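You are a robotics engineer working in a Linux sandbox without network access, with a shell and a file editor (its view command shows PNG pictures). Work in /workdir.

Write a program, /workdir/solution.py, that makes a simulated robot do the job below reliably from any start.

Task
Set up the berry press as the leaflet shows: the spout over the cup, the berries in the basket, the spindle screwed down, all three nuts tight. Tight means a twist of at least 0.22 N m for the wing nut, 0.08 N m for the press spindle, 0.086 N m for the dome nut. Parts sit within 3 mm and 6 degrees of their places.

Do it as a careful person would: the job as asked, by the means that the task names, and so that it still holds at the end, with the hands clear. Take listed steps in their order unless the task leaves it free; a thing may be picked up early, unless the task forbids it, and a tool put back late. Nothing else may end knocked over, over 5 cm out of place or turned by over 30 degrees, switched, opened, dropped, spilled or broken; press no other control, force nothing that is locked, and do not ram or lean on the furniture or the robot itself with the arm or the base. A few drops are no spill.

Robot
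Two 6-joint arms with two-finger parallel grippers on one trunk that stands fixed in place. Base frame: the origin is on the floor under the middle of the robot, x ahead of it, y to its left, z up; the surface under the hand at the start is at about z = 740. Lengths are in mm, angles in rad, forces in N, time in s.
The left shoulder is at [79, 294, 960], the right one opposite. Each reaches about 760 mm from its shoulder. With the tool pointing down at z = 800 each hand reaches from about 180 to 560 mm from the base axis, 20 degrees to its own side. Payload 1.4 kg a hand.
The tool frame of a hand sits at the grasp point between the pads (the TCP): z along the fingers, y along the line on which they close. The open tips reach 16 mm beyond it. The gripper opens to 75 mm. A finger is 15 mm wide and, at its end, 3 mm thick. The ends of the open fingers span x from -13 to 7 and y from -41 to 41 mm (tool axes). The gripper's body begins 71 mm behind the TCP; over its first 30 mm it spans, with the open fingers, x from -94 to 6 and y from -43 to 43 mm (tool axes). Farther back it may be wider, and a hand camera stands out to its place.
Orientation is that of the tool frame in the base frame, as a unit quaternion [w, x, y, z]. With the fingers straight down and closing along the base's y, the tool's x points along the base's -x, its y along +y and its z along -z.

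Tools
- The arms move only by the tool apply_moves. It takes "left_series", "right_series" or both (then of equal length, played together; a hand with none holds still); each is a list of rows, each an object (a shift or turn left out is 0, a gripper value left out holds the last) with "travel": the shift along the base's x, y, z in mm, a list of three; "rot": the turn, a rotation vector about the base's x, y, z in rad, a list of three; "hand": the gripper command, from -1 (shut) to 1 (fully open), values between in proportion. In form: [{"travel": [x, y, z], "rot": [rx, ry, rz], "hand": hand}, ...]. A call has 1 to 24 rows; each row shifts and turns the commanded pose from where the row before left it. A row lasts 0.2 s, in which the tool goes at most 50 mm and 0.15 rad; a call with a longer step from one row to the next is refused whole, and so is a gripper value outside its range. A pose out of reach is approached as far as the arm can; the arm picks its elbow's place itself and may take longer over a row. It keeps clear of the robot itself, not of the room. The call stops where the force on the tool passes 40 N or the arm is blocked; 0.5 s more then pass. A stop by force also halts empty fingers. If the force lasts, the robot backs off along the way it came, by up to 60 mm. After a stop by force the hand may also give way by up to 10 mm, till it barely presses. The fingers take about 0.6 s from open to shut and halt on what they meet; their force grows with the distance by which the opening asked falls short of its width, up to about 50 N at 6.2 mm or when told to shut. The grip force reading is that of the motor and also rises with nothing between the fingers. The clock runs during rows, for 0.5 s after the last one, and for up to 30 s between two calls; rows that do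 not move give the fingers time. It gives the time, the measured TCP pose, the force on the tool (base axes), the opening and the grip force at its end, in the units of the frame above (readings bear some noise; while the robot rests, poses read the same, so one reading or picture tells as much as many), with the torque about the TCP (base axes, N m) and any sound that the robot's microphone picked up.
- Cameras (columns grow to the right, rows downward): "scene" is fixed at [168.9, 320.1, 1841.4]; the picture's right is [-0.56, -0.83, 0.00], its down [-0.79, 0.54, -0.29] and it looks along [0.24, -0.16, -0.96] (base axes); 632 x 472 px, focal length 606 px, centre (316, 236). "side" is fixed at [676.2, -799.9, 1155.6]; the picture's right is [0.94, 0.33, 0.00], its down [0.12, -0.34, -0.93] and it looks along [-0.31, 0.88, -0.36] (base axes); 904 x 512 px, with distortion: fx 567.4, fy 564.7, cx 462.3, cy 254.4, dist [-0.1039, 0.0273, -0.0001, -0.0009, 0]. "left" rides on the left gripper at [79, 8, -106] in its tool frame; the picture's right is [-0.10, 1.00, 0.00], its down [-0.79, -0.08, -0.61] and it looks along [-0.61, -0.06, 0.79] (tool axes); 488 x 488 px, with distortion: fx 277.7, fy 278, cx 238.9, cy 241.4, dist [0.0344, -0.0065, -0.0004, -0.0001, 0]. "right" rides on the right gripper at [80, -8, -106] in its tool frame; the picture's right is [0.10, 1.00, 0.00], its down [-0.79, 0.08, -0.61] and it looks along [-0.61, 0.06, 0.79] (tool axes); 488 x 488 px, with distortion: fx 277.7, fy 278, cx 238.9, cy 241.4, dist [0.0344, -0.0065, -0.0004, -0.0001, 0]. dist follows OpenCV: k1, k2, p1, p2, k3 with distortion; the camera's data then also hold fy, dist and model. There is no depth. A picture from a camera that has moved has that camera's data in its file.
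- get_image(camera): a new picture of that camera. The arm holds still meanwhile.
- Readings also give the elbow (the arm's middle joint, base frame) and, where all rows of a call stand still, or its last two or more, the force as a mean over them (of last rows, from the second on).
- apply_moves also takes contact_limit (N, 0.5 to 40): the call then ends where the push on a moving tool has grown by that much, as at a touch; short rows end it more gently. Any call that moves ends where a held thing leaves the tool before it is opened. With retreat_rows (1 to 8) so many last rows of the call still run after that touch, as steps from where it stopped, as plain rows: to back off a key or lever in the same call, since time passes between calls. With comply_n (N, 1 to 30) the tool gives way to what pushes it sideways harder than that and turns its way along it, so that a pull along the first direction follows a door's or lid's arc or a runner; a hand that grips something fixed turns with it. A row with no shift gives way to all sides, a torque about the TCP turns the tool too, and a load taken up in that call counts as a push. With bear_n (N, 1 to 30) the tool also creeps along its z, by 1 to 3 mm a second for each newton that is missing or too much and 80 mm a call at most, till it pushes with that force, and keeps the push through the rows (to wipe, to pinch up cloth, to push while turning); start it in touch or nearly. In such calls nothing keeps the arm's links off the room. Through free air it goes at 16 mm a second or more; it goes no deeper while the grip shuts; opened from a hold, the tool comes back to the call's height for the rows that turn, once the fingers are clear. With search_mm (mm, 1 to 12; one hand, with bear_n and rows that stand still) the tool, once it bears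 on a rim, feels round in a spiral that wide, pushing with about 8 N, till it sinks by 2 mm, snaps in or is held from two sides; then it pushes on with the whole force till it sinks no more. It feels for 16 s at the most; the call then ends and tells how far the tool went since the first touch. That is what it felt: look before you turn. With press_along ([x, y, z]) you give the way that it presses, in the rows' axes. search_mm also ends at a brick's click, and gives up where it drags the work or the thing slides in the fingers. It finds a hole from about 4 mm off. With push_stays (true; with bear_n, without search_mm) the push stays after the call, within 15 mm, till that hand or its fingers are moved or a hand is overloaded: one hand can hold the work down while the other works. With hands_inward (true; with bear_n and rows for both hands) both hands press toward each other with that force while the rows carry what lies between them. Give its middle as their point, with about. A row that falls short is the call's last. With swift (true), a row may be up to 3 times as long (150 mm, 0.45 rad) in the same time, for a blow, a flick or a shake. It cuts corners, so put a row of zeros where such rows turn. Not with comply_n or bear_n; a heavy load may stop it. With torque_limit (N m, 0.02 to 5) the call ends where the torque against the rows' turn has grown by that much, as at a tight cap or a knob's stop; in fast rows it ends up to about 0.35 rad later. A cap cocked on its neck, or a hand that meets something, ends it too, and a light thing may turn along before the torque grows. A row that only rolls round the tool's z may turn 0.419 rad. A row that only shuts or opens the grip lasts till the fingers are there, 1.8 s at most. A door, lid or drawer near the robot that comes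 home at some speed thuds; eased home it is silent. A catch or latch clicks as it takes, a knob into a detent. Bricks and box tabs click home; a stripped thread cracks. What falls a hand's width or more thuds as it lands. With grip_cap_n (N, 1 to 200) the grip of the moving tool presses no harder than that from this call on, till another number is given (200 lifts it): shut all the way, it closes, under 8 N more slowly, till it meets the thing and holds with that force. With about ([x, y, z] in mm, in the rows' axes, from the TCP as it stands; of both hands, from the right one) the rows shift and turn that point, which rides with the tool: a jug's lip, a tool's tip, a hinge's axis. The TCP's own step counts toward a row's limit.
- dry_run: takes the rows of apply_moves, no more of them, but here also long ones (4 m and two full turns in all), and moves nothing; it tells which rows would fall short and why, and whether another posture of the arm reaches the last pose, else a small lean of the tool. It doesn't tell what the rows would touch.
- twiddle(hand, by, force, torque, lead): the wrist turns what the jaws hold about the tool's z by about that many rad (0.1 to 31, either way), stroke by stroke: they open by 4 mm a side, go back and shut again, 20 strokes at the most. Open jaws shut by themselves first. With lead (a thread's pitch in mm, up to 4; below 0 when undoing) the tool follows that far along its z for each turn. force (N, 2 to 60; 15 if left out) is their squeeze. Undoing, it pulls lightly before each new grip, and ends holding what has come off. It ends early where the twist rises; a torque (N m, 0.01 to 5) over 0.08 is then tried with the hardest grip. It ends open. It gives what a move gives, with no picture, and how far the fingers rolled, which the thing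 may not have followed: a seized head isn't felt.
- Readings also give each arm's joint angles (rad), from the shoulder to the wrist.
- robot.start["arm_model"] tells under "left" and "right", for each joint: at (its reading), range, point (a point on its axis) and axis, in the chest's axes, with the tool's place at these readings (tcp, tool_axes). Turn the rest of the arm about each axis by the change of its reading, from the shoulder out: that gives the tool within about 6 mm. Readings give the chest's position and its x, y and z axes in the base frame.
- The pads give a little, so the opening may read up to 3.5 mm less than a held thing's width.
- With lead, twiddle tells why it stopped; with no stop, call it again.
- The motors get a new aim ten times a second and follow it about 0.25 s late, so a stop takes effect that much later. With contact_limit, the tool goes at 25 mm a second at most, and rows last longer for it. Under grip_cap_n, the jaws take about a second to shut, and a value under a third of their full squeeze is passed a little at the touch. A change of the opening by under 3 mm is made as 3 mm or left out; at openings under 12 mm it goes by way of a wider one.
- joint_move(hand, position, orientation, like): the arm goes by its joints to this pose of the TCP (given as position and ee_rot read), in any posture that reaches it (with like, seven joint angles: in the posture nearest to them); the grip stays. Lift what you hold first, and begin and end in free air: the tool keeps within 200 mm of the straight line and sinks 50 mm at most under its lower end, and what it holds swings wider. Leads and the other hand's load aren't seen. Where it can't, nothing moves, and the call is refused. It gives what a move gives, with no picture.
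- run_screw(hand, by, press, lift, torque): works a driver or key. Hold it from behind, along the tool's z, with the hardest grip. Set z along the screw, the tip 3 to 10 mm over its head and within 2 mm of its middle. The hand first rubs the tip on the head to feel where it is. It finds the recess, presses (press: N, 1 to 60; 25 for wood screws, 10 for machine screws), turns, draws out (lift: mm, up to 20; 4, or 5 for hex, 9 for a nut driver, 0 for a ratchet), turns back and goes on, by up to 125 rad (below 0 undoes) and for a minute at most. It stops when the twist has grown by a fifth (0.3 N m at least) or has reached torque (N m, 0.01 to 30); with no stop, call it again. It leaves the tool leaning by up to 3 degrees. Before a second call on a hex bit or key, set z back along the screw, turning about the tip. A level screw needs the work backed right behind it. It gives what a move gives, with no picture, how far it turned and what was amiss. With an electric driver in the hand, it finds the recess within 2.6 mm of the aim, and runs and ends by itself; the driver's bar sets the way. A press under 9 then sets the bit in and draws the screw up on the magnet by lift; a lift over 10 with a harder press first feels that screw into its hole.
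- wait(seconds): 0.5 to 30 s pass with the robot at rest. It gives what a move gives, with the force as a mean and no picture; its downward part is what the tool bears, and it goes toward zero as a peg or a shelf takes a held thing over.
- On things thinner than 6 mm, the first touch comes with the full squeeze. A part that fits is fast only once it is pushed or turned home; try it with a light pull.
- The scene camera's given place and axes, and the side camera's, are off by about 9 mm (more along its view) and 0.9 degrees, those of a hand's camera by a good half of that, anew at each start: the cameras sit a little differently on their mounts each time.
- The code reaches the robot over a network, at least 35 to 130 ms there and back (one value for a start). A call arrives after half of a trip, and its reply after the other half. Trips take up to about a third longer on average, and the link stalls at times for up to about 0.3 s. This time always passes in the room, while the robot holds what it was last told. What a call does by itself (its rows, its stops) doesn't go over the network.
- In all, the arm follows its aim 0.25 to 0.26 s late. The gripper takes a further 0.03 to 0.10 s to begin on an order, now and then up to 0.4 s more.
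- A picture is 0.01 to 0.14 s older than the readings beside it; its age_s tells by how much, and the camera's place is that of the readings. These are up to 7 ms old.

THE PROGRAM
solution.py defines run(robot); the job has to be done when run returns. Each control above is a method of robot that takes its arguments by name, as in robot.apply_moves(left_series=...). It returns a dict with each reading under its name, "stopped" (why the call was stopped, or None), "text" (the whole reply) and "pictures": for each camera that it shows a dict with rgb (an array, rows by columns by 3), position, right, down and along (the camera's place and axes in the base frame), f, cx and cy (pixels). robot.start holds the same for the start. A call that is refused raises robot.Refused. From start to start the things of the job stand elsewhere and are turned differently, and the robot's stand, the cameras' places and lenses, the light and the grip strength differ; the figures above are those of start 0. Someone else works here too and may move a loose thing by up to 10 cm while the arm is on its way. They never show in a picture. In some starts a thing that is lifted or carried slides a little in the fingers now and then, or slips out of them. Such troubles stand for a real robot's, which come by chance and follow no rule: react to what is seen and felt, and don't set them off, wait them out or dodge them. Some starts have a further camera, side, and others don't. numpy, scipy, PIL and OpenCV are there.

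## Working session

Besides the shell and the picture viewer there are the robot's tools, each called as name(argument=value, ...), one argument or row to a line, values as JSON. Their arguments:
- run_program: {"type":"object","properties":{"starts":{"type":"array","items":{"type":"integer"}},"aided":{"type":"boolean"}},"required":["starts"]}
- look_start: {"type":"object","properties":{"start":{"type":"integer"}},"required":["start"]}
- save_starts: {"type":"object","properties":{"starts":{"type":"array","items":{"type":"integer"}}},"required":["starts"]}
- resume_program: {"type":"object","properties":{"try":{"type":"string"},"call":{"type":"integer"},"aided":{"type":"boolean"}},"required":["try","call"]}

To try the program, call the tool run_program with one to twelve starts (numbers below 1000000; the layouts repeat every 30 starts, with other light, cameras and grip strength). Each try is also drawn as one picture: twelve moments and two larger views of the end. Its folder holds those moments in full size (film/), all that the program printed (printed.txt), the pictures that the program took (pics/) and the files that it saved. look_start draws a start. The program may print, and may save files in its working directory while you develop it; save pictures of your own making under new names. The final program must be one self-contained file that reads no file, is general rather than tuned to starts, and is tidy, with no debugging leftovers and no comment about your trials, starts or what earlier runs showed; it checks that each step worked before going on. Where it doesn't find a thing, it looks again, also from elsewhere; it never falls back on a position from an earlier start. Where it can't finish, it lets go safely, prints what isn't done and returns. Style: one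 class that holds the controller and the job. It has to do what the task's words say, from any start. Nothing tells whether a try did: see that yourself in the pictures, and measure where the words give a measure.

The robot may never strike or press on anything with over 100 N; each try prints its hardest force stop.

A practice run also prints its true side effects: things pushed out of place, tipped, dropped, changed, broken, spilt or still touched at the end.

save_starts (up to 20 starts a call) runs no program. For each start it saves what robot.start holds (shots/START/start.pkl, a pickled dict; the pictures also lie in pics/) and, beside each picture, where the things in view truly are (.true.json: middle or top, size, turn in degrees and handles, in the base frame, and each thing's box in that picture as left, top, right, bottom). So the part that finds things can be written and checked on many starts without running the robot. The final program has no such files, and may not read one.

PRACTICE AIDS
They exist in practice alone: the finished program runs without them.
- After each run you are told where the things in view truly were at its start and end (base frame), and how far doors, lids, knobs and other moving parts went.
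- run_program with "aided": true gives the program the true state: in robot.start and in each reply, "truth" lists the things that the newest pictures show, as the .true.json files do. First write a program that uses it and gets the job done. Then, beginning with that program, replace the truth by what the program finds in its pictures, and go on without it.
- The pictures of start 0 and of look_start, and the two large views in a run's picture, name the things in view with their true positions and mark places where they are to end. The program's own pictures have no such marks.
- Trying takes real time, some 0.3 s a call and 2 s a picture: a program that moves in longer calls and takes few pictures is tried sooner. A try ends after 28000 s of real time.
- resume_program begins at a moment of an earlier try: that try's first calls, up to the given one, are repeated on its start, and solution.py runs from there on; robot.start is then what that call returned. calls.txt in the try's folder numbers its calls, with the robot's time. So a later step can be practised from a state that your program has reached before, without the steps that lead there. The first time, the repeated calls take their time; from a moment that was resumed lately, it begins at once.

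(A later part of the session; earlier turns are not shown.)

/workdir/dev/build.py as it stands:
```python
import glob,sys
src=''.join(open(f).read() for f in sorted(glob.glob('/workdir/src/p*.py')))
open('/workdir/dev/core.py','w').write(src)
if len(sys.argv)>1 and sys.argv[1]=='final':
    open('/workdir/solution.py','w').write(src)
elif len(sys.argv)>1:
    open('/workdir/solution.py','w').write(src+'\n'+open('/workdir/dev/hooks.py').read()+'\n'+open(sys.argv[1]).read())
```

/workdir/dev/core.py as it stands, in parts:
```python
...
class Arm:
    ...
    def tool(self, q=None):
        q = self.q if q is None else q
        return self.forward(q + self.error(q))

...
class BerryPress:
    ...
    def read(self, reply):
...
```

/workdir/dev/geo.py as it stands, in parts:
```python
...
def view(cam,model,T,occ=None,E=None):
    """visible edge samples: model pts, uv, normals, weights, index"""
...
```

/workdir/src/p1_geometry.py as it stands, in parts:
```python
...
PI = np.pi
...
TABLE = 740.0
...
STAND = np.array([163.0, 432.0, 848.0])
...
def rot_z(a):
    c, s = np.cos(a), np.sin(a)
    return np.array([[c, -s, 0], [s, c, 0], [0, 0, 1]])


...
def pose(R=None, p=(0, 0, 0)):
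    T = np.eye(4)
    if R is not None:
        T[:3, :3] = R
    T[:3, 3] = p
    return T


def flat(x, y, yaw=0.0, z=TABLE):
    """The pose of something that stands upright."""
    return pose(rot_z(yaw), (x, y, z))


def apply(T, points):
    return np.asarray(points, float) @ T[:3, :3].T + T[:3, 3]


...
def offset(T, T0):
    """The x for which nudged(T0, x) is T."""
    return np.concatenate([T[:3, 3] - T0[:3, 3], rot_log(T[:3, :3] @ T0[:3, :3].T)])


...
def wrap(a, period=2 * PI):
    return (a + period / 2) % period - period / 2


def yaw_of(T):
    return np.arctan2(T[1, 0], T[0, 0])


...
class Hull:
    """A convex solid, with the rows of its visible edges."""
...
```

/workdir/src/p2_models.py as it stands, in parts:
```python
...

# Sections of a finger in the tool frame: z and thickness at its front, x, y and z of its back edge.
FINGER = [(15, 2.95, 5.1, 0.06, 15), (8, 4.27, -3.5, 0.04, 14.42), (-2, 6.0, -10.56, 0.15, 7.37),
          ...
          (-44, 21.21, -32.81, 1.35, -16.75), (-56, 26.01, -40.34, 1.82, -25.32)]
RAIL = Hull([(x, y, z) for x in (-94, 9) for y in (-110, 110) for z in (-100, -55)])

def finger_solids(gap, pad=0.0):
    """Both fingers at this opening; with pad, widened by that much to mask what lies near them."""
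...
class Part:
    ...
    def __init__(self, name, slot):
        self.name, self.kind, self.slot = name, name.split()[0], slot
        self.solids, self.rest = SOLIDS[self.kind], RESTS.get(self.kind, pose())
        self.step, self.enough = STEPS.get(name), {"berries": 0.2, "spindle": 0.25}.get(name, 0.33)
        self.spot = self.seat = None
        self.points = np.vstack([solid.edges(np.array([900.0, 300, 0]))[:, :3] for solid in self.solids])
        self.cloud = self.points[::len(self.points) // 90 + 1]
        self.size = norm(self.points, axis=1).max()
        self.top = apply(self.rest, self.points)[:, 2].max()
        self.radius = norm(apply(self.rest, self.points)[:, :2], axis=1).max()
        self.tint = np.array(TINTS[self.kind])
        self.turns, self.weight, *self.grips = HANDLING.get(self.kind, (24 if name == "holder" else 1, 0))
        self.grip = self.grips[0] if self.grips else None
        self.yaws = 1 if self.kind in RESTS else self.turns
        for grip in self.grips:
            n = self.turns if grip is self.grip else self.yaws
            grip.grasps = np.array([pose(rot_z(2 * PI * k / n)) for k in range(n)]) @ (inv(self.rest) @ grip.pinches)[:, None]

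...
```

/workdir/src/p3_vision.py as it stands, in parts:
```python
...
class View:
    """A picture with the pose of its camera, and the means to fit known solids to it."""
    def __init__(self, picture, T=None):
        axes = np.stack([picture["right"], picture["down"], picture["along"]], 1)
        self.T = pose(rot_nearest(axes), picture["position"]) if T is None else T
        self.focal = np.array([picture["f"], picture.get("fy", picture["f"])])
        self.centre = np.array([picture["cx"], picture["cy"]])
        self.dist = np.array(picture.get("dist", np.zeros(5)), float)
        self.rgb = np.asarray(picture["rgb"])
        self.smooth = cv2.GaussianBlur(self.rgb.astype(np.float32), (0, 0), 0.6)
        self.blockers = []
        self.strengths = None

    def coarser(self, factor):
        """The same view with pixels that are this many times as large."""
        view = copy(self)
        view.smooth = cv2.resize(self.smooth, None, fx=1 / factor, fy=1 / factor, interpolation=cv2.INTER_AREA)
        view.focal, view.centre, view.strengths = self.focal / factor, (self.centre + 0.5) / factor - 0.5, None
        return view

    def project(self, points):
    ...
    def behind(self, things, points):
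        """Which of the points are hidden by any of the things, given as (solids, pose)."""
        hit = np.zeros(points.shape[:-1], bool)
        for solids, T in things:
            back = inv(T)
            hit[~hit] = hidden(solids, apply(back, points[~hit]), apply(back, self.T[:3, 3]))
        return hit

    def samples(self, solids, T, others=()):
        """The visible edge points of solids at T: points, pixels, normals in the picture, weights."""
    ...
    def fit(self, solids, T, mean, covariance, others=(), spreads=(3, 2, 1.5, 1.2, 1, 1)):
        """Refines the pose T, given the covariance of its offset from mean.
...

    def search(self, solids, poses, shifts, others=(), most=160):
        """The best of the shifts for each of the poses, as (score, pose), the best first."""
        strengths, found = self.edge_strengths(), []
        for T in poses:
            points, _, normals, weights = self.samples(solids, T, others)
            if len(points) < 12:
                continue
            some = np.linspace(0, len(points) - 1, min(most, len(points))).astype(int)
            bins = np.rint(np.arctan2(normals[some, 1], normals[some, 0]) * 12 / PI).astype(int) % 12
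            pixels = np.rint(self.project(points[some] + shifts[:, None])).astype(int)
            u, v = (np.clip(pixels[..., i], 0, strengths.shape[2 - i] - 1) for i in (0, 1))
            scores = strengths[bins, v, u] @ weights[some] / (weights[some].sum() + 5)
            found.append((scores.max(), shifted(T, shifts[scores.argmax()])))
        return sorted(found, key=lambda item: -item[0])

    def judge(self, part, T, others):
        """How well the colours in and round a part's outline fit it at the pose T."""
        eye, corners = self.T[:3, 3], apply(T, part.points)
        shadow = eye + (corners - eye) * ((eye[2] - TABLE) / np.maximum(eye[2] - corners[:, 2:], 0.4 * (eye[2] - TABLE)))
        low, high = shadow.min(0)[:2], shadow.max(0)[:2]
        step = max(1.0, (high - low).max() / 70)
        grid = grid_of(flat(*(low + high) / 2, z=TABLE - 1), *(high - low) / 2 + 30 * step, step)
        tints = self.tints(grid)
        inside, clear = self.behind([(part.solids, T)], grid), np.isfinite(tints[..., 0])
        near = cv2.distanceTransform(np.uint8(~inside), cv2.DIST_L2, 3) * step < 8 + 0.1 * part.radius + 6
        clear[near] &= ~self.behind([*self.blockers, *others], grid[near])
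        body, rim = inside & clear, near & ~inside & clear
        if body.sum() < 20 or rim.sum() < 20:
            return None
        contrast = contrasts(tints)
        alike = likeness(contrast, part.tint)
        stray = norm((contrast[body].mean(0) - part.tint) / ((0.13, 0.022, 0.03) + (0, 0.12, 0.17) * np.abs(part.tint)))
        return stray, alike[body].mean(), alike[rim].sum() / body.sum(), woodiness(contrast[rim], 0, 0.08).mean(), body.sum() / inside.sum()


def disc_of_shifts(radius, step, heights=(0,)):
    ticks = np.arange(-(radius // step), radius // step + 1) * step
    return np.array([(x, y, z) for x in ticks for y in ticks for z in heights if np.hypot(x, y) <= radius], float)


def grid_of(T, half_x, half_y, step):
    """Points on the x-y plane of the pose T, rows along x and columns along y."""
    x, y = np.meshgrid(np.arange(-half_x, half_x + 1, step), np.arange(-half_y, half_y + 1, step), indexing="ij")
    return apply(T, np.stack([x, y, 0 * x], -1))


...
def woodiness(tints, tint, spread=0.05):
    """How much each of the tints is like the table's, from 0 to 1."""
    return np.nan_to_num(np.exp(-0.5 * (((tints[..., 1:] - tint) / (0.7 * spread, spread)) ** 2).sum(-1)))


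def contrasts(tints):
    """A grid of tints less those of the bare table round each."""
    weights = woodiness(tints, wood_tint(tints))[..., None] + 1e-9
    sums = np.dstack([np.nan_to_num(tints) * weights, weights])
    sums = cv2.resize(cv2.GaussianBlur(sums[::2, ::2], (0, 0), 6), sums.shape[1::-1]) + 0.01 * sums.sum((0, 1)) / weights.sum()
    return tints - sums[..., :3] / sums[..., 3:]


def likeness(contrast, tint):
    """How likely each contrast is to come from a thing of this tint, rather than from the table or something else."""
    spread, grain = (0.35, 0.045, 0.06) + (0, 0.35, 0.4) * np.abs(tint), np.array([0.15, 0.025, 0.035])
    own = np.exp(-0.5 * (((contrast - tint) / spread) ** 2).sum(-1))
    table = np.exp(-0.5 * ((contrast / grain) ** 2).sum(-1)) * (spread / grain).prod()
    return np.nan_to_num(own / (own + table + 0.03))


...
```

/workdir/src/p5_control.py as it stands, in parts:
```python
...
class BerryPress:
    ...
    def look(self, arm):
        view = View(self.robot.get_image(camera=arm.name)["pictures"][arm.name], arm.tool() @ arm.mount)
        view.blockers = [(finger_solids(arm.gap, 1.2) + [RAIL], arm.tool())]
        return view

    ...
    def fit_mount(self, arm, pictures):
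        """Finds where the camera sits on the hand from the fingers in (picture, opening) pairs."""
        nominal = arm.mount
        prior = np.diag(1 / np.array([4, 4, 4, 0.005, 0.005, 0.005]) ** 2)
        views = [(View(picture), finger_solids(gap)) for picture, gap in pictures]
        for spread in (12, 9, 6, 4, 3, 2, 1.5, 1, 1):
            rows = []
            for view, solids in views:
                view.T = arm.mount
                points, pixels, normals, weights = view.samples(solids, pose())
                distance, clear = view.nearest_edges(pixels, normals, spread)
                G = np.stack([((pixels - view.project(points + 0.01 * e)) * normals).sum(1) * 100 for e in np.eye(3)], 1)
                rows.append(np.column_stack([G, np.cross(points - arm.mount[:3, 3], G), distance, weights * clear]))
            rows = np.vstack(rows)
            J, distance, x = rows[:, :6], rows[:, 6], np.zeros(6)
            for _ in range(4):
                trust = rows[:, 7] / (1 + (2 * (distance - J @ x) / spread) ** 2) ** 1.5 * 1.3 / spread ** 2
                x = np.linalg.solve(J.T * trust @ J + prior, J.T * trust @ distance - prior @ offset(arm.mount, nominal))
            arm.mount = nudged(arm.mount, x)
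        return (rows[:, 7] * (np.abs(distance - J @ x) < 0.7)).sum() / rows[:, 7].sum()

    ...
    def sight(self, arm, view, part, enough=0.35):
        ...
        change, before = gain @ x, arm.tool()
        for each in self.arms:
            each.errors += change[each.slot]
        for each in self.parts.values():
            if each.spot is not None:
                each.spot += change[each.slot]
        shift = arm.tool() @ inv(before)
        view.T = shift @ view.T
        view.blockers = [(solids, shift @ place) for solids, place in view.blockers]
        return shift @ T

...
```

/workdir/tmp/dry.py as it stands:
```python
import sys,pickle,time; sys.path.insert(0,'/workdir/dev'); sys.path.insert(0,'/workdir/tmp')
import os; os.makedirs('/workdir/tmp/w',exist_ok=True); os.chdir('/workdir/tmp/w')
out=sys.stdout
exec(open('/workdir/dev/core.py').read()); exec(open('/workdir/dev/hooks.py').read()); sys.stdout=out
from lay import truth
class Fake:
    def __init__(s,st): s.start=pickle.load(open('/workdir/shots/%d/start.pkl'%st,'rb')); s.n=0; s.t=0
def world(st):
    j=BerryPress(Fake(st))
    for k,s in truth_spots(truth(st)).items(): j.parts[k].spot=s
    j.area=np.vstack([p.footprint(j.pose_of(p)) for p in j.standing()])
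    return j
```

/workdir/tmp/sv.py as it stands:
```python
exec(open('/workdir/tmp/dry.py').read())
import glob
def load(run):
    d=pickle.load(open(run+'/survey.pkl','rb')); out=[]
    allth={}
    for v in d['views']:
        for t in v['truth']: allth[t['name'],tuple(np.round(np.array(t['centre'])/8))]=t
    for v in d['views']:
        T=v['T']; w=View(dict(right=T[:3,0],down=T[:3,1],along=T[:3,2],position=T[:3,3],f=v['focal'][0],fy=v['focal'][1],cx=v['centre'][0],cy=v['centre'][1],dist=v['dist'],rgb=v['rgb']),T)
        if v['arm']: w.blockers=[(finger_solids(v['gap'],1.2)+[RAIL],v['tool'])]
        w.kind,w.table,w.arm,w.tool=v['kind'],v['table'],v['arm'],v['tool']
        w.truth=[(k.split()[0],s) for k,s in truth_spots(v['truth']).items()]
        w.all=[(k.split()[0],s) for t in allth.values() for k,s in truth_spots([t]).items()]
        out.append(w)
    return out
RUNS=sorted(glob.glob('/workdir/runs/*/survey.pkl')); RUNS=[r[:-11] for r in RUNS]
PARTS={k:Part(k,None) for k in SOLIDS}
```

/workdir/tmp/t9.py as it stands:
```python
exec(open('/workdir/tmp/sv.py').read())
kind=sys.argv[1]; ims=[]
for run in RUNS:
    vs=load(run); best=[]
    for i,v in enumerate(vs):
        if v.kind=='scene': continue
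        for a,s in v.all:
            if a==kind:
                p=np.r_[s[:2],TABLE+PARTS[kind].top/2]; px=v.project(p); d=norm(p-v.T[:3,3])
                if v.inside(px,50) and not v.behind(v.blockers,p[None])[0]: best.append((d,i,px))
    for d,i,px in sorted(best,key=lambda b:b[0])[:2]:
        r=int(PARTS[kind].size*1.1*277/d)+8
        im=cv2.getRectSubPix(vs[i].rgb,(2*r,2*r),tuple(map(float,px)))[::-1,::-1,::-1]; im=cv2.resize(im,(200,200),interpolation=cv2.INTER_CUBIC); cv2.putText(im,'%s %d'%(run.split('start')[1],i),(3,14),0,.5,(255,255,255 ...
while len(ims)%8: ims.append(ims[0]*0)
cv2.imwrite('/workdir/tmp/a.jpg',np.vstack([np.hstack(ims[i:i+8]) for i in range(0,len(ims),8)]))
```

View /workdir/tmp/a.jpg

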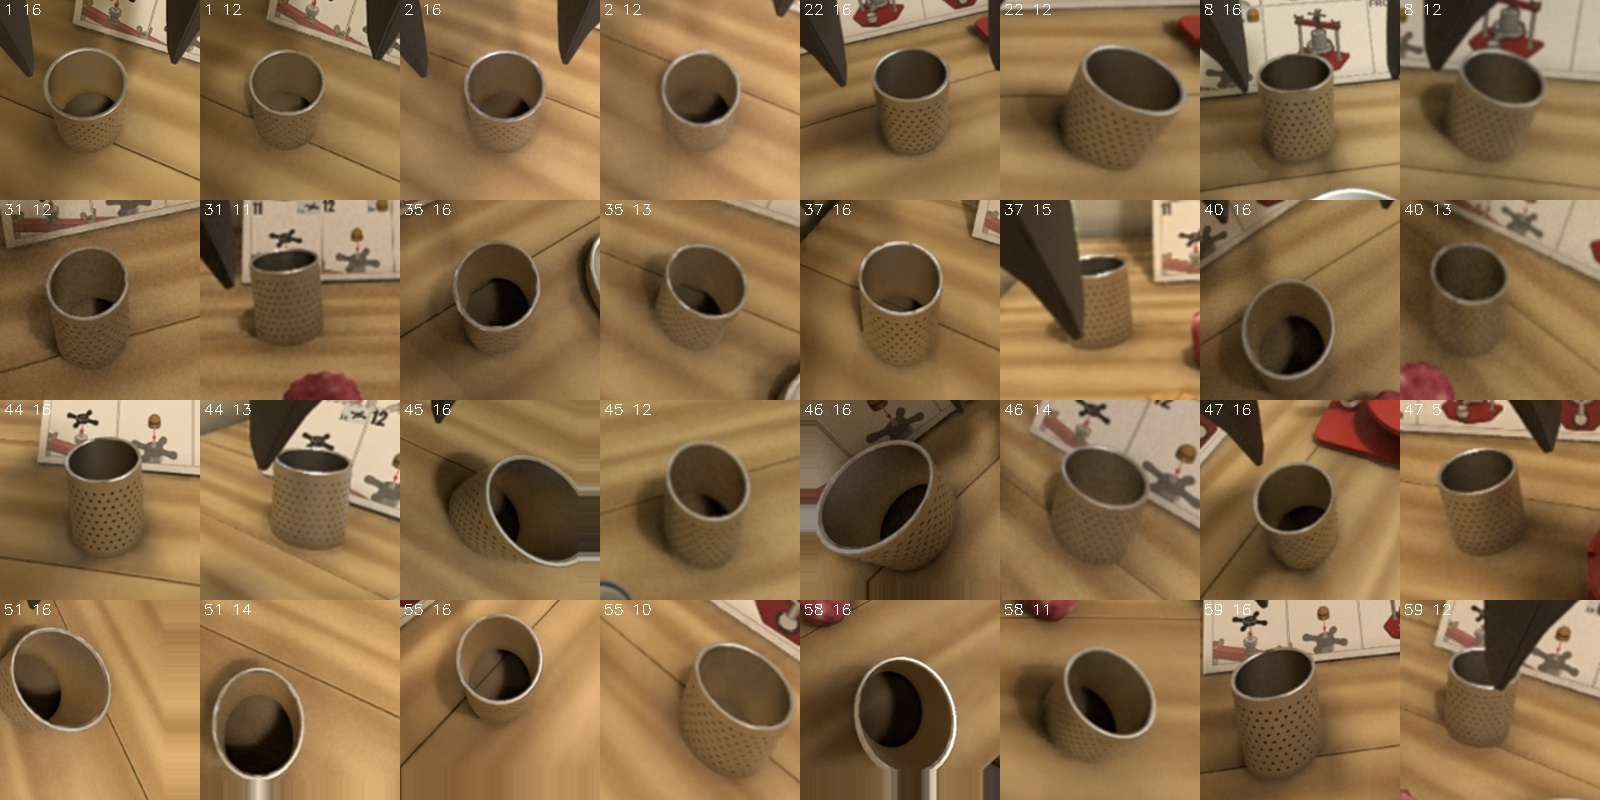

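```bash
cd /workdir
python3 - <<'E'
import re
p='src/p2_models.py'; s=open(p).read()
s=s.replace('''# Sections of a finger''','''# The share of a kind's edges that has to show for a match to be more likely right than wrong.
SHARES = {"frame": 0.25, "cup": 0.32, "pan": 0.3, "disc": 0.35, "basket": 0.36, "berries": 0.26, "plate": 0.37, "yoke": 0.27,
          "wing": 0.3, "spindle": 0.29, "handle": 0.28, "dome": 0.38, "leaflet": 0.17, "holder": 0.28}

# Sections of a finger''')
s=s.replace('''        self.spot = self.seat = None
        self.points''','''        self.spot = self.seat = None
        self.trust = 0.0
        self.points''')
open(p,'w').write(s)

p='src/p3_vision.py'; s=open(p).read()
a=s.index('    def judge('); b=s.index('def disc_of_shifts')
s=s[:a]+'''    def judge(self, part, T, share, others):
        """The log odds that a part lies at T, from the share of its edges found and the colours in and round it."""
        eye, corners = self.T[:3, 3], apply(T, part.points)
        shadow = eye + (corners - eye) * ((eye[2] - TABLE) / np.maximum(eye[2] - corners[:, 2:], 0.4 * (eye[2] - TABLE)))
        low, high = shadow.min(0)[:2], shadow.max(0)[:2]
        step = max(1.0, (high - low).max() / 70)
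        grid = grid_of(flat(*(low + high) / 2, z=TABLE - 1), *(high - low) / 2 + 30 * step, step)
        tints = self.tints(grid)
        inside, clear = self.behind([(part.solids, T)], grid), np.isfinite(tints[..., 0])
        near = cv2.distanceTransform(np.uint8(~inside), cv2.DIST_L2, 3) * step < 14 + 0.1 * part.radius
        clear[near] &= ~self.behind([*self.blockers, *others], grid[near])
        body, rim = inside & clear, near & ~inside & clear
        if body.sum() < 20 or rim.sum() < 20:
            return -np.inf
        contrast = contrasts(tints)
        alike = likeness(contrast, part.tint)
        stray = norm((contrast[body].mean(0) - part.tint) / ((0.13, 0.022, 0.03) + (0, 0.12, 0.17) * np.abs(part.tint)))
        colours = (5 * alike[body].mean() - 4 * min(alike[rim].sum() / body.sum(), 1) - 1.2 * min(stray, 6)
                   + 4.2 * woodiness(contrast[rim], 0, 0.08).mean() - 5.4)
        return 13.5 * (share - SHARES[part.kind]) + colours * (0.35 if part.kind == "basket" else 1)

    def shown(self, part, T, others):
        """The share of a part at T that is in the picture and behind nothing else."""
        points = apply(T, part.cloud)
        return (self.inside(self.project(points)) & ~self.behind([*self.blockers, *others], points)).mean()

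    def grain(self, point):
        """The size of a pixel at a point."""
        return norm(point - self.T[:3, 3]) / self.focal[0]

    def blobs(self, part, grid, contrast, others, most=6):
        """The places on the table at which the colour is most like a part's, from a grid of contrasts."""
        scale = max(0.15 * min(part.radius, 25 + 0.25 * part.radius), 1.33)
        alike = likeness(contrast, part.tint).astype(np.float32)
        response = cv2.GaussianBlur(alike, (0, 0), scale) - 0.8 * cv2.GaussianBlur(alike, (0, 0), 2.5 * scale)
        peaks = (response == cv2.dilate(response, np.ones((int(5 * scale) | 1,) * 2))) & (response > 0.15)
        points, eye = grid[peaks][np.argsort(-response[peaks])], self.T[:3, 3]
        points = points[~self.behind([*self.blockers, *others], points)][:most]
        return eye + (points - eye) * (1 - 0.4 * part.top / (eye[2] - TABLE))

    def match(self, part, point, reach, others):
        """How a part lies best on the table within reach of a point, and how at quite another turn: (odds, pose)."""
        grain = self.grain(point)
        step, period = max(part.radius / 20, 1.2, grain, reach / 25), 2 * PI / part.yaws
        yaws = np.arange(0, period, min(2 * step / part.radius, 0.25)) if part.yaws < 24 else [0]
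        coarse = self.coarser(max(step / grain / 1.3, 1))
        covariance = np.diag([5, 5, 3, 0.01, 0.01, 0.1 if part.yaws < 24 else 0.001]) ** 2
        found = coarse.search(part.solids, [flat(*point[:2], yaw) @ part.rest for yaw in yaws], disc_of_shifts(reach, step), others, 100)
        matches = []
        while found and len(matches) < 2:
            start = found[0][1]
            T = coarse.fit(part.solids, start, start, covariance, others, (2, 1.5, 1))[0]
            T, _, share = self.fit(part.solids, T, start, covariance, others)
            matches.append((self.judge(part, T, share, others), T))
            if matches[0][0] < -2:
                break
            if part.kind == "pan" and len(matches) == 1:
                return self.spouts(part, T, covariance, others)
            found = [item for item in found if abs(wrap(offset(item[1], T)[5], period)) > period / 4]
        return matches

    def spouts(self, part, T, covariance, others):
        """Matches for a pan whose bowl lies at T, with the two likeliest turns of its spout."""
        turns = [T @ pose(rot_z(yaw)) for yaw in np.arange(0, 2 * PI, 0.04)]
        found, matches = self.search(part.solids[1:], turns, np.zeros((1, 3)), [*others, (part.solids[:1], T)]), []
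        while found and len(matches) < 2:
            T, _, share = self.fit(part.solids, found[0][1], found[0][1], covariance, others)
            matches.append((self.judge(part, T, share, others) + 8 * (found[0][0] - 0.35), T))
            found = [item for item in found if abs(offset(item[1], T)[5]) > 0.5]
        return matches


'''+s[b:]
open(p,'w').write(s)
E
python3 dev/build.py; cat > tmp/t10.py <<'E'
exec(open('/workdir/tmp/sv.py').read())
kind=sys.argv[1]; p=PARTS[kind]; out=[]; t0=time.time()
for run in RUNS[int(sys.argv[2])::2]:
    for i,v in enumerate(load(run)):
        big=[(PARTS[a].solids,flat(*s)) for a,s in v.all if a in('frame','leaflet') and a!=kind]
        for a,s in v.all:
            P=flat(*s)@p.rest
            if a!=kind or v.shown(p,P,big)<0.6 or v.grain(P[:3,3])>(3.5 if v.kind=='scene' else 1.8): continue
            m=sorted(v.match(p,np.r_[s[:2],TABLE],0.6*p.radius+30,big),key=lambda x:-x[0])
            if not m: continue
            S=m[0][1]@inv(p.rest)
            print(run[-11:],i,v.kind,'res %.1f vis %.2f'%(v.grain(P[:3,3]),v.shown(p,m[0][1],big)),np.array([x[0] for x in m]),'d %.0f dyaw %.2f'%(norm(S[:2,3]-s[:2]),wrap(yaw_of(S)-s[2],2*PI/p.yaws)))
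print(time.time()-t0)
E
export OMP_NUM_THREADS=1; python3 tmp/t10.py pan 0 > tmp/l0.txt & python3 tmp/t10.py basket 0 > tmp/l1.txt; wait; cat tmp/l0.txt tmp/l1.txt
```

```text
/041_start1 0 scene res 3.2 vis 1.00 [-3.28] d 22 dyaw -0.21
/041_start1 3 cal res 1.4 vis 0.62 [2.05 1.12] d 13 dyaw -2.56
/041_start1 4 cal res 1.5 vis 0.82 [2.95 0.41] d 14 dyaw 1.86
/041_start1 5 cal res 1.6 vis 1.00 [2.9  0.39] d 12 dyaw 0.60
/041_start1 6 cal res 1.2 vis 0.92 [-9.97] d 80 dyaw -1.93
/041_start1 11 sweep res 1.3 vis 1.00 [ 2.61 -0.71] d 13 dyaw 0.02
/041_start1 13 sweep res 1.3 vis 0.71 [6.02 1.47] d 13 dyaw 0.01
041_start22 0 scene res 2.4 vis 1.00 [6.08 1.86] d 8 dyaw 0.01
041_start22 5 cal res 1.7 vis 0.91 [ 3.49 -0.15] d 6 dyaw -1.09
041_start22 11 sweep res 1.2 vis 1.00 [7.72 2.01] d 10 dyaw -0.06
041_start22 13 sweep res 1.5 vis 0.56 [4.35 0.16] d 11 dyaw -0.05
041_start22 15 close res 1.0 vis 0.71 [6.6 2.3] d 9 dyaw -0.04
044_start31 0 scene res 3.1 vis 1.00 [-8.45] d 74 dyaw 2.52
044_start31 6 cal res 1.7 vis 0.97 [4.33 3.74] d 13 dyaw 0.23
044_start31 8 sweep res 1.5 vis 0.71 [7.97 4.18] d 11 dyaw 0.01
044_start31 11 sweep res 1.2 vis 1.00 [-6.79] d 79 dyaw 2.02
044_start37 0 scene res 2.4 vis 1.00 [4.35 0.6 ] d 5 dyaw 0.03
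044_start37 1 cal res 1.3 vis 0.97 [3.72 0.68] d 5 dyaw 0.02
044_start37 8 sweep res 1.8 vis 1.00 [6.78 2.16] d 5 dyaw 0.03
044_start37 15 sweep res 1.6 vis 1.00 [4.03 0.63] d 10 dyaw -0.01
044_start37 17 close res 1.4 vis 0.66 [ 4.74 -1.26] d 5 dyaw -0.00
044_start44 0 scene res 2.4 vis 1.00 [7.54 2.94] d 9 dyaw -0.03
044_start44 13 sweep res 1.2 vis 0.70 [8.38 2.53] d 6 dyaw -0.00
044_start46 0 scene res 3.1 vis 1.00 [4.84 1.43] d 16 dyaw -0.01
044_start46 5 cal res 1.7 vis 1.00 [6.56 1.79] d 4 dyaw 0.02
044_start46 11 sweep res 1.7 vis 1.00 [6.36 1.27] d 6 dyaw -0.01
044_start46 13 sweep res 1.6 vis 1.00 [7.11 1.73] d 4 dyaw -0.04
044_start46 16 close res 0.8 vis 0.97 [8.33 2.75] d 6 dyaw -0.01
044_start51 0 scene res 2.6 vis 1.00 [6.17 2.54] d 22 dyaw 0.02
044_start51 1 cal res 1.7 vis 1.00 [6.53 3.36] d 14 dyaw 0.01
044_start51 14 sweep res 1.7 vis 0.92 [6.03 1.65] d 42 dyaw 0.03
044_start58 0 scene res 2.8 vis 1.00 [5.62 1.89] d 27 dyaw -0.05
044_start58 6 cal res 1.7 vis 0.97 [5.98 1.72] d 5 dyaw -0.04
46.34525680541992
/041_start1 0 scene res 3.2 vis 1.00 [4.19] d 28 dyaw -0.10
/041_start1 12 sweep res 1.3 vis 1.00 [4.86] d 12 dyaw -0.10
/041_start1 16 close res 0.9 vis 1.00 [4.12] d 10 dyaw -0.10
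041_start22 0 scene res 2.4 vis 1.00 [4.95] d 6 dyaw 0.05
041_start22 4 cal res 1.6 vis 1.00 [3.77] d 6 dyaw 0.05
041_start22 11 sweep res 1.4 vis 1.00 [3.9] d 11 dyaw 0.05
041_start22 12 sweep res 1.3 vis 1.00 [4.01] d 9 dyaw 0.05
041_start22 16 close res 0.9 vis 1.00 [4.07] d 11 dyaw 0.05
044_start31 0 scene res 3.2 vis 1.00 [4.87] d 32 dyaw -0.10
044_start31 11 sweep res 1.6 vis 1.00 [2.29] d 19 dyaw -0.10
044_start31 12 sweep res 1.3 vis 1.00 [4.95] d 10 dyaw -0.10
044_start37 0 scene res 2.4 vis 1.00 [4.27] d 4 dyaw 0.10
044_start37 16 close res 1.0 vis 1.00 [3.69] d 2 dyaw 0.10
044_start44 0 scene res 2.5 vis 1.00 [5.33] d 7 dyaw 0.03
044_start44 13 sweep res 1.6 vis 0.92 [4.72] d 12 dyaw 0.03
044_start44 16 close res 1.1 vis 1.00 [3.46] d 9 dyaw 0.03
044_start46 0 scene res 3.3 vis 1.00 [3.35] d 16 dyaw -0.12
044_start46 11 sweep res 1.7 vis 1.00 [1.95] d 4 dyaw -0.12
044_start46 14 sweep res 1.5 vis 1.00 [3.01] d 6 dyaw -0.12
044_start46 16 close res 0.8 vis 0.98 [1.1] d 5 dyaw -0.12
044_start51 0 scene res 2.6 vis 1.00 [5.4] d 23 dyaw -0.09
044_start51 8 sweep res 1.5 vis 1.00 [4.67] d 40 dyaw -0.09
044_start51 10 sweep res 1.6 vis 1.00 [4.9] d 29 dyaw -0.09
044_start51 12 sweep res 1.7 vis 1.00 [4.24] d 26 dyaw -0.09
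044_start51 14 sweep res 1.3 vis 0.88 [2.62] d 35 dyaw -0.09
044_start51 16 close res 0.9 vis 1.00 [1.74] d 39 dyaw -0.09
044_start58 0 scene res 3.0 vis 1.00 [3.83] d 31 dyaw -0.00
044_start58 6 cal res 1.8 vis 0.58 [3.94] d 8 dyaw 0.00
044_start58 9 sweep res 1.5 vis 1.00 [4.66] d 7 dyaw 0.00
044_start58 11 sweep res 1.4 vis 1.00 [4.31] d 6 dyaw 0.00
044_start58 16 close res 0.8 vis 0.93 [2.08] d 6 dyaw 0.00
10.114827156066895
```

```bash
cd /workdir && cat > tmp/t11.py <<'E'
exec(open('/workdir/tmp/sv.py').read())
kind=sys.argv[1]; ims=[]; p=PARTS[kind]
for spec in sys.argv[2:]:
    st,i=spec.split(':'); v=load([r for r in RUNS if r.endswith('start'+st)][0])[int(i)]
    s=[s for a,s in v.all if a==kind][0]; P=flat(*s)@p.rest
    big=[(PARTS[a].solids,flat(*s)) for a,s in v.all if a in('frame','leaflet') and a!=kind]
    m=sorted(v.match(p,P[:3,3],0.6*p.radius+30,big),key=lambda x:-x[0])
    px=v.project(P[:3,3]); r=int(p.size*2/v.grain(P[:3,3]))+8; k=200/r
    im=cv2.resize(cv2.getRectSubPix(v.rgb,(2*r,2*r),tuple(map(float,px)))[:,:,::-1],(400,400),interpolation=cv2.INTER_CUBIC)
    for u in v.samples(p.solids,m[0][1],big)[1]: cv2.circle(im,tuple(((u-px+r)*k).astype(int)),1,(0,255,0),-1)
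    if v.kind!='scene': im=im[::-1,::-1].copy()
    cv2.putText(im,spec,(3,14),0,.5,(255,255,255),1); ims.append(im)
while len(ims)%4: ims.append(ims[0]*0)
cv2.imwrite('/workdir/tmp/a.jpg',np.vstack([np.hstack(ims[i:i+4]) for i in range(0,len(ims),4)]))
E
python3 tmp/t11.py pan 1:0 1:3 1:5 1:6 1:11 31:0 31:11 22:5
```

```text
(no output)
```

View /workdir/tmp/a.jpg

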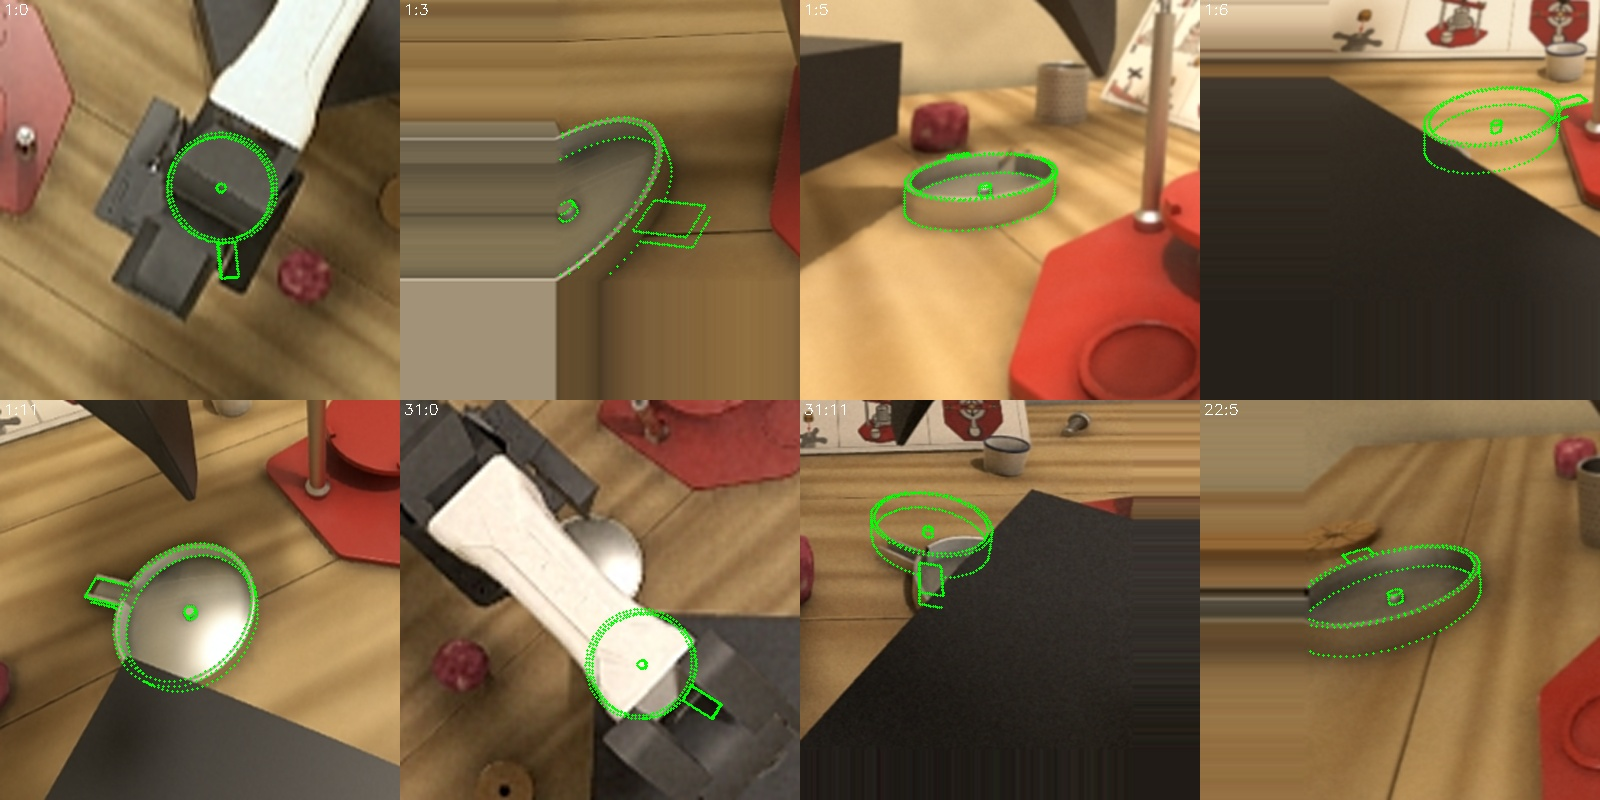

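```bash
cd /workdir && python3 - <<'E'
p='src/p3_vision.py'; s=open(p).read()
s=s.replace("def search(self, solids, poses, shifts, others=(), most=160):","def search(self, solids, poses, shifts, others=(), most=160, least=5):")
s=s.replace("(weights[some].sum() + 5)","(weights[some].sum() + least)")
s=s.replace("np.arange(0, 2 * PI, 0.04)]","np.arange(0, 2 * PI, 0.05)]")
s=s.replace("[*others, (part.solids[:1], T)]), []","[*others, (part.solids[:1], T)], least=40), []")
s=s.replace("matches.append((self.judge(part, T, share, others) + 8 * (found[0][0] - 0.35), T))","matches.append((min(self.judge(part, T, share, others), 0.5 + 30 * max(found[0][0] - 0.15, 0)), T))")
s=s.replace("        self.blockers = []\n","        self.blockers = [([ROBOT], pose())]\n")
open(p,'w').write(s)
p='src/p2_models.py'; s=open(p).read()
s=s.replace("RAIL = Hull(","ROBOT = Hull(STAND * list(product((-1, 1), repeat=3)))\nRAIL = Hull(")
open(p,'w').write(s)
p='src/p5_control.py'; s=open(p).read()
s=s.replace("view.blockers = [(finger_solids(arm.gap, 1.2) + [RAIL], arm.tool())]","view.blockers.append((finger_solids(arm.gap, 1.2) + [RAIL], arm.tool()))")
s=s.replace("view.blockers = [(solids, shift @ place) for solids, place in view.blockers]","view.blockers[-1] = view.blockers[-1][0], arm.tool()")
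s=s.replace("""        views = [(View(picture), finger_solids(gap)) for picture, gap in pictures]
""","""        views = [(View(picture), finger_solids(gap)) for picture, gap in pictures]
""").replace("                view.T = arm.mount\n","                view.T, view.blockers = arm.mount, []\n")
open(p,'w').write(s)
E
sed -i "s/w.blockers=\[(finger_solids(v\['gap'\],1.2)+\[RAIL\],v\['tool'\])\]/w.blockers.append((finger_solids(v['gap'],1.2)+[RAIL],v['tool']))/" tmp/sv.py
python3 dev/build.py; export OMP_NUM_THREADS=1; python3 tmp/t10.py pan 0 > tmp/l0.txt & python3 tmp/t10.py pan 1 > tmp/l1.txt; wait; cat tmp/l0.txt tmp/l1.txt
```

```text
/041_start1 0 scene res 3.2 vis 0.76 [-2.69] d 22 dyaw 1.95
/041_start1 3 cal res 1.4 vis 0.62 [0.5 0.5] d 13 dyaw -2.56
/041_start1 4 cal res 1.5 vis 0.87 [0.5 0.5] d 14 dyaw -2.08
/041_start1 5 cal res 1.6 vis 0.95 [0.5  0.41] d 12 dyaw 0.68
/041_start1 11 sweep res 1.3 vis 0.85 [3.61 1.73] d 13 dyaw -0.02
/041_start1 13 sweep res 1.3 vis 0.71 [4.72 2.03] d 13 dyaw 0.01
041_start22 0 scene res 2.4 vis 1.00 [3.02 0.5 ] d 8 dyaw 0.01
041_start22 5 cal res 1.7 vis 0.91 [0.5 0.5] d 6 dyaw -1.09
041_start22 11 sweep res 1.2 vis 1.00 [5.81 0.5 ] d 10 dyaw -0.06
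041_start22 13 sweep res 1.5 vis 0.59 [1.64 0.5 ] d 11 dyaw -0.15
041_start22 15 close res 1.0 vis 0.71 [5.4 0.5] d 9 dyaw -0.04
044_start31 0 scene res 3.1 vis 0.41 [-10.1] d 77 dyaw 2.49
044_start31 6 cal res 1.7 vis 0.90 [0.5 0.5] d 13 dyaw -2.10
044_start31 8 sweep res 1.5 vis 0.71 [5.24 1.03] d 11 dyaw 0.01
044_start37 0 scene res 2.4 vis 1.00 [3.02 0.5 ] d 5 dyaw 0.03
044_start37 1 cal res 1.3 vis 0.97 [2.76 0.5 ] d 5 dyaw 0.02
044_start37 8 sweep res 1.8 vis 1.00 [4.53 0.5 ] d 5 dyaw 0.03
044_start37 15 sweep res 1.6 vis 1.00 [2.25 0.91] d 10 dyaw -0.01
044_start37 17 close res 1.4 vis 0.66 [3.95 0.39] d 5 dyaw -0.00
044_start44 0 scene res 2.4 vis 1.00 [2.61 0.5 ] d 8 dyaw -0.03
044_start44 13 sweep res 1.2 vis 0.70 [6.73 0.51] d 7 dyaw -0.05
044_start46 0 scene res 3.1 vis 1.00 [1.46 0.5 ] d 16 dyaw -0.01
044_start46 5 cal res 1.7 vis 1.00 [4.93 0.5 ] d 4 dyaw 0.02
044_start46 11 sweep res 1.7 vis 1.00 [5.39 0.5 ] d 6 dyaw -0.01
044_start46 13 sweep res 1.6 vis 1.00 [4.22 0.5 ] d 4 dyaw 0.02
044_start46 16 close res 0.8 vis 0.97 [5.57 0.5 ] d 6 dyaw -0.01
044_start51 0 scene res 2.6 vis 1.00 [1.81 0.5 ] d 22 dyaw 0.02
044_start51 1 cal res 1.7 vis 1.00 [4.1 0.5] d 14 dyaw 0.01
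044_start51 14 sweep res 1.7 vis 0.92 [3.66 0.5 ] d 42 dyaw 0.03
044_start58 0 scene res 2.8 vis 1.00 [1.65 0.5 ] d 27 dyaw -0.06
044_start58 6 cal res 1.7 vis 0.97 [2.9 0.5] d 5 dyaw -0.04
43.15919780731201
/041_start2 0 scene res 2.4 vis 1.00 [2.34 0.5 ] d 29 dyaw -0.02
/041_start2 2 cal res 1.7 vis 1.00 [2.84 0.5 ] d 4 dyaw -0.04
/041_start2 4 cal res 1.7 vis 0.72 [2.64 0.5 ] d 3 dyaw -0.05
/041_start2 12 sweep res 1.3 vis 0.94 [5.31 0.5 ] d 2 dyaw -0.01
/041_start8 0 scene res 3.1 vis 1.00 [1.26 0.5 ] d 20 dyaw 0.02
/041_start8 1 cal res 1.4 vis 0.66 [3.5  0.17] d 3 dyaw 0.06
/041_start8 4 cal res 1.8 vis 0.89 [0.81 0.5 ] d 4 dyaw -0.01
/041_start8 6 cal res 1.7 vis 1.00 [2.4 0.5] d 6 dyaw 0.01
/041_start8 11 sweep res 1.4 vis 1.00 [4.37 0.5 ] d 6 dyaw 0.04
/041_start8 13 sweep res 1.5 vis 1.00 [3.23 0.5 ] d 11 dyaw 0.03
/041_start8 16 close res 0.7 vis 0.49 [2.44 0.34] d 9 dyaw 0.01
044_start35 0 scene res 2.4 vis 1.00 [2.5 0.5] d 15 dyaw 0.01
044_start35 1 cal res 1.5 vis 1.00 [5.01 0.5 ] d 5 dyaw -0.02
044_start35 3 cal res 1.7 vis 1.00 [4.39 0.5 ] d 6 dyaw -0.02
044_start35 5 cal res 1.7 vis 0.96 [3.34 0.5 ] d 6 dyaw 0.01
044_start35 8 sweep res 1.7 vis 1.00 [5.1 0.5] d 4 dyaw -0.03
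044_start35 10 sweep res 1.6 vis 1.00 [3.51 0.5 ] d 6 dyaw 0.01
044_start35 12 sweep res 1.7 vis 1.00 [3.4 0.5] d 6 dyaw -0.04
044_start35 16 close res 1.1 vis 0.99 [5.  0.5] d 2 dyaw -0.02
044_start40 0 scene res 2.3 vis 1.00 [3.14 0.5 ] d 37 dyaw -0.01
044_start40 7 sweep res 1.8 vis 1.00 [3.2 0.5] d 14 dyaw 0.00
044_start40 16 close res 1.3 vis 0.82 [0.5 0.5] d 23 dyaw 3.11
044_start45 0 scene res 2.3 vis 1.00 [1.7 0.5] d 14 dyaw -0.00
044_start45 1 cal res 1.3 vis 0.97 [0.5 0.5] d 2 dyaw 1.78
044_start45 3 cal res 1.7 vis 1.00 [1.13 0.5 ] d 4 dyaw 0.03
044_start45 17 close res 0.8 vis 0.96 [3.84 0.92] d 14 dyaw 0.01
044_start47 0 scene res 2.3 vis 1.00 [2.82 0.5 ] d 26 dyaw 0.02
044_start47 5 cal res 1.4 vis 0.61 [2.24 0.5 ] d 11 dyaw 0.00
044_start47 8 sweep res 1.4 vis 0.78 [4.34 0.5 ] d 17 dyaw -0.01
044_start47 10 sweep res 1.6 vis 1.00 [4.63 0.5 ] d 14 dyaw 0.02
044_start47 12 sweep res 1.5 vis 0.76 [3.99 0.5 ] d 11 dyaw 0.03
044_start55 0 scene res 2.5 vis 1.00 [2.29 0.39] d 13 dyaw 0.04
044_start55 8 sweep res 1.7 vis 1.00 [4.12 0.5 ] d 25 dyaw 0.01
044_start55 10 sweep res 1.6 vis 1.00 [5.67 0.5 ] d 21 dyaw 0.01
044_start59 0 scene res 2.8 vis 1.00 [2.18 0.5 ] d 22 dyaw 0.02
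044_start59 2 cal res 1.3 vis 1.00 [4.9 0.5] d 8 dyaw 0.05
044_start59 4 cal res 1.8 vis 1.00 [2.82 0.5 ] d 14 dyaw 0.06
044_start59 5 cal res 1.7 vis 1.00 [5.31 0.5 ] d 14 dyaw 0.06
044_start59 12 sweep res 1.5 vis 1.00 [5.76 0.5 ] d 14 dyaw 0.05
54.214354038238525
```

```bash
cd /workdir && export OMP_NUM_THREADS=1; python3 tmp/t10.py spindle 0 > tmp/l0.txt & python3 tmp/t10.py spindle 1 > tmp/l1.txt; wait; cat tmp/l0.txt tmp/l1.txt; python3 tmp/t9.py spindle
```

```text
/041_start1 0 scene res 3.2 vis 1.00 [4.11 2.59] d 24 dyaw -0.60
/041_start1 1 cal res 1.7 vis 0.61 [ 2.43 -8.88] d 10 dyaw -0.47
/041_start1 2 cal res 1.7 vis 1.00 [5.8  3.61] d 10 dyaw -0.46
/041_start1 9 sweep res 1.1 vis 1.00 [ 2.89 -0.4 ] d 12 dyaw -0.48
/041_start1 18 close res 0.7 vis 1.00 [ 3.79 -1.02] d 11 dyaw -0.48
041_start22 0 scene res 2.4 vis 1.00 [-3.99] d 5 dyaw -2.81
041_start22 7 sweep res 1.1 vis 0.09 [-2.12] d 42 dyaw -2.95
044_start31 0 scene res 3.2 vis 1.00 [ 3.25 -0.11] d 31 dyaw -0.53
044_start37 0 scene res 2.5 vis 1.00 [0.28 0.21] d 10 dyaw -0.45
044_start37 18 close res 1.4 vis 1.00 [-0.96 -1.15] d 26 dyaw 2.83
044_start44 0 scene res 2.4 vis 1.00 [ 4.26 -0.68] d 8 dyaw -2.65
044_start44 10 sweep res 1.8 vis 1.00 [ 4.84 -4.25] d 12 dyaw -2.66
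044_start44 17 close res 1.1 vis 1.00 [3.46 0.04] d 4 dyaw -2.67
044_start44 18 close res 0.9 vis 1.00 [ 2.88 -0.87] d 4 dyaw -2.66
044_start44 19 close res 1.1 vis 0.42 [ 1.57 -3.97] d 7 dyaw -2.75
044_start46 0 scene res 2.9 vis 1.00 [ 3.   -1.72] d 17 dyaw -0.55
044_start46 7 sweep res 1.4 vis 0.99 [ 1.12 -1.63] d 10 dyaw -0.51
044_start46 15 sweep res 1.1 vis 1.00 [ 0.89 -0.85] d 13 dyaw -0.55
044_start46 18 close res 0.7 vis 1.00 [-1.38 -3.44] d 9 dyaw -0.44
044_start46 19 close res 0.7 vis 0.78 [-4.92] d 11 dyaw -0.51
044_start51 0 scene res 2.5 vis 1.00 [ 4.01 -0.64] d 17 dyaw -0.45
044_start51 1 cal res 1.7 vis 0.46 [-8.84] d 48 dyaw -1.62
044_start51 5 cal res 1.6 vis 1.00 [ 3.09 -0.41] d 30 dyaw -0.44
044_start51 6 cal res 1.8 vis 1.00 [3.18 0.03] d 31 dyaw -0.39
044_start51 15 sweep res 1.8 vis 1.00 [4.11 1.24] d 33 dyaw -0.42
044_start51 19 close res 1.5 vis 0.34 [ 2.06 -0.57] d 32 dyaw -0.41
044_start58 0 scene res 2.6 vis 1.00 [ 1.89 -0.6 ] d 26 dyaw -0.46
044_start58 8 sweep res 1.4 vis 1.00 [ 1.2  -2.81] d 1 dyaw -0.43
044_start58 14 sweep res 1.7 vis 1.00 [ 2.93 -6.52] d 5 dyaw -0.51
044_start58 18 close res 0.8 vis 1.00 [-0.29 -2.71] d 6 dyaw -0.45
044_start58 19 close res 0.9 vis 1.00 [ 1.8  -4.09] d 2 dyaw -0.44
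42.50439763069153
/041_start2 0 scene res 2.4 vis 1.00 [ 7.28 -0.67] d 31 dyaw -0.47
/041_start2 1 cal res 1.7 vis 0.91 [-1.39 -5.59] d 8 dyaw -0.44
/041_start2 7 sweep res 1.3 vis 1.00 [ 3.83 -2.79] d 7 dyaw -0.47
/041_start2 10 sweep res 1.5 vis 0.59 [-0.11 -4.93] d 5 dyaw -0.44
/041_start2 18 close res 0.7 vis 0.97 [ 3.24 -1.32] d 5 dyaw -0.47
/041_start8 0 scene res 2.9 vis 1.00 [ 2.33 -3.29] d 14 dyaw -2.76
/041_start8 2 cal res 1.5 vis 0.93 [ 2.29 -1.62] d 8 dyaw -2.66
/041_start8 4 cal res 1.8 vis 0.74 [ 3.57 -2.79] d 7 dyaw -2.59
/041_start8 9 sweep res 1.4 vis 1.00 [ 2.27 -0.59] d 9 dyaw -2.67
/041_start8 11 sweep res 1.7 vis 0.97 [ 2.6  -6.38] d 9 dyaw -2.69
/041_start8 18 close res 0.7 vis 1.00 [ 2.12 -7.66] d 6 dyaw -1.94
044_start35 0 scene res 2.5 vis 1.00 [ 1.98 -4.24] d 16 dyaw -2.60
044_start35 3 cal res 1.8 vis 0.08 [-6.4] d 54 dyaw -2.79
044_start35 12 sweep res 1.4 vis 0.97 [-6.26] d 17 dyaw -2.61
044_start35 18 close res 0.9 vis 1.00 [ 3.77 -2.86] d 8 dyaw -2.66
044_start40 0 scene res 2.3 vis 1.00 [ 3.15 -6.2 ] d 41 dyaw -2.73
044_start40 3 cal res 1.6 vis 0.45 [ 1.2  -7.23] d 14 dyaw -2.76
044_start40 4 cal res 1.4 vis 0.31 [ 3.13 -0.51] d 10 dyaw -2.68
044_start40 7 sweep res 1.7 vis 1.00 [ 2.6  -6.97] d 9 dyaw -2.62
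044_start40 12 sweep res 1.5 vis 1.00 [ 3.66 -0.36] d 14 dyaw -2.62
044_start40 18 close res 0.8 vis 1.00 [ 2.14 -1.64] d 16 dyaw -2.65
044_start40 19 close res 1.0 vis 0.50 [ 4.17 -3.05] d 17 dyaw -2.65
044_start45 0 scene res 2.3 vis 1.00 [ 1.57 -0.74] d 12 dyaw -2.59
044_start45 8 sweep res 1.5 vis 1.00 [ 4.64 -2.04] d 19 dyaw -2.69
044_start45 9 sweep res 1.5 vis 0.92 [ 4.12 -0.15] d 13 dyaw -2.70
044_start45 18 close res 0.8 vis 1.00 [ 1.18 -1.21] d 17 dyaw -2.71
044_start47 0 scene res 2.4 vis 1.00 [ 2.23 -4.23] d 28 dyaw -2.66
044_start47 2 cal res 1.7 vis 1.00 [3.7  0.38] d 6 dyaw -2.69
044_start47 7 sweep res 1.7 vis 1.00 [3.37 1.7 ] d 5 dyaw -2.66
044_start47 9 sweep res 1.6 vis 1.00 [ 4.34 -0.9 ] d 6 dyaw -2.68
044_start47 18 close res 0.8 vis 0.84 [-0.1  -3.79] d 1 dyaw -2.55
044_start55 0 scene res 2.5 vis 1.00 [ 5.12 -0.34] d 16 dyaw -0.43
044_start55 7 sweep res 1.5 vis 1.00 [ 1.56 -1.25] d 9 dyaw -0.50
044_start55 12 sweep res 1.4 vis 0.86 [ 0.2  -1.07] d 9 dyaw -0.52
044_start55 18 close res 0.8 vis 1.00 [-0.78 -1.27] d 8 dyaw -0.49
044_start59 0 scene res 2.9 vis 1.00 [-3.99] d 42 dyaw -2.41
044_start59 1 cal res 1.7 vis 1.00 [ 4.42 -0.72] d 6 dyaw -2.65
044_start59 2 cal res 1.5 vis 1.00 [-8.09] d 47 dyaw 0.96
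044_start59 4 cal res 1.7 vis 0.92 [-9.76] d 51 dyaw 1.46
044_start59 16 close res 1.3 vis 1.00 [ 3.94 -1.4 ] d 16 dyaw -2.68
044_start59 18 close res 1.4 vis 1.00 [ 4.62 -1.63] d 15 dyaw -2.64
51.894792795181274
```

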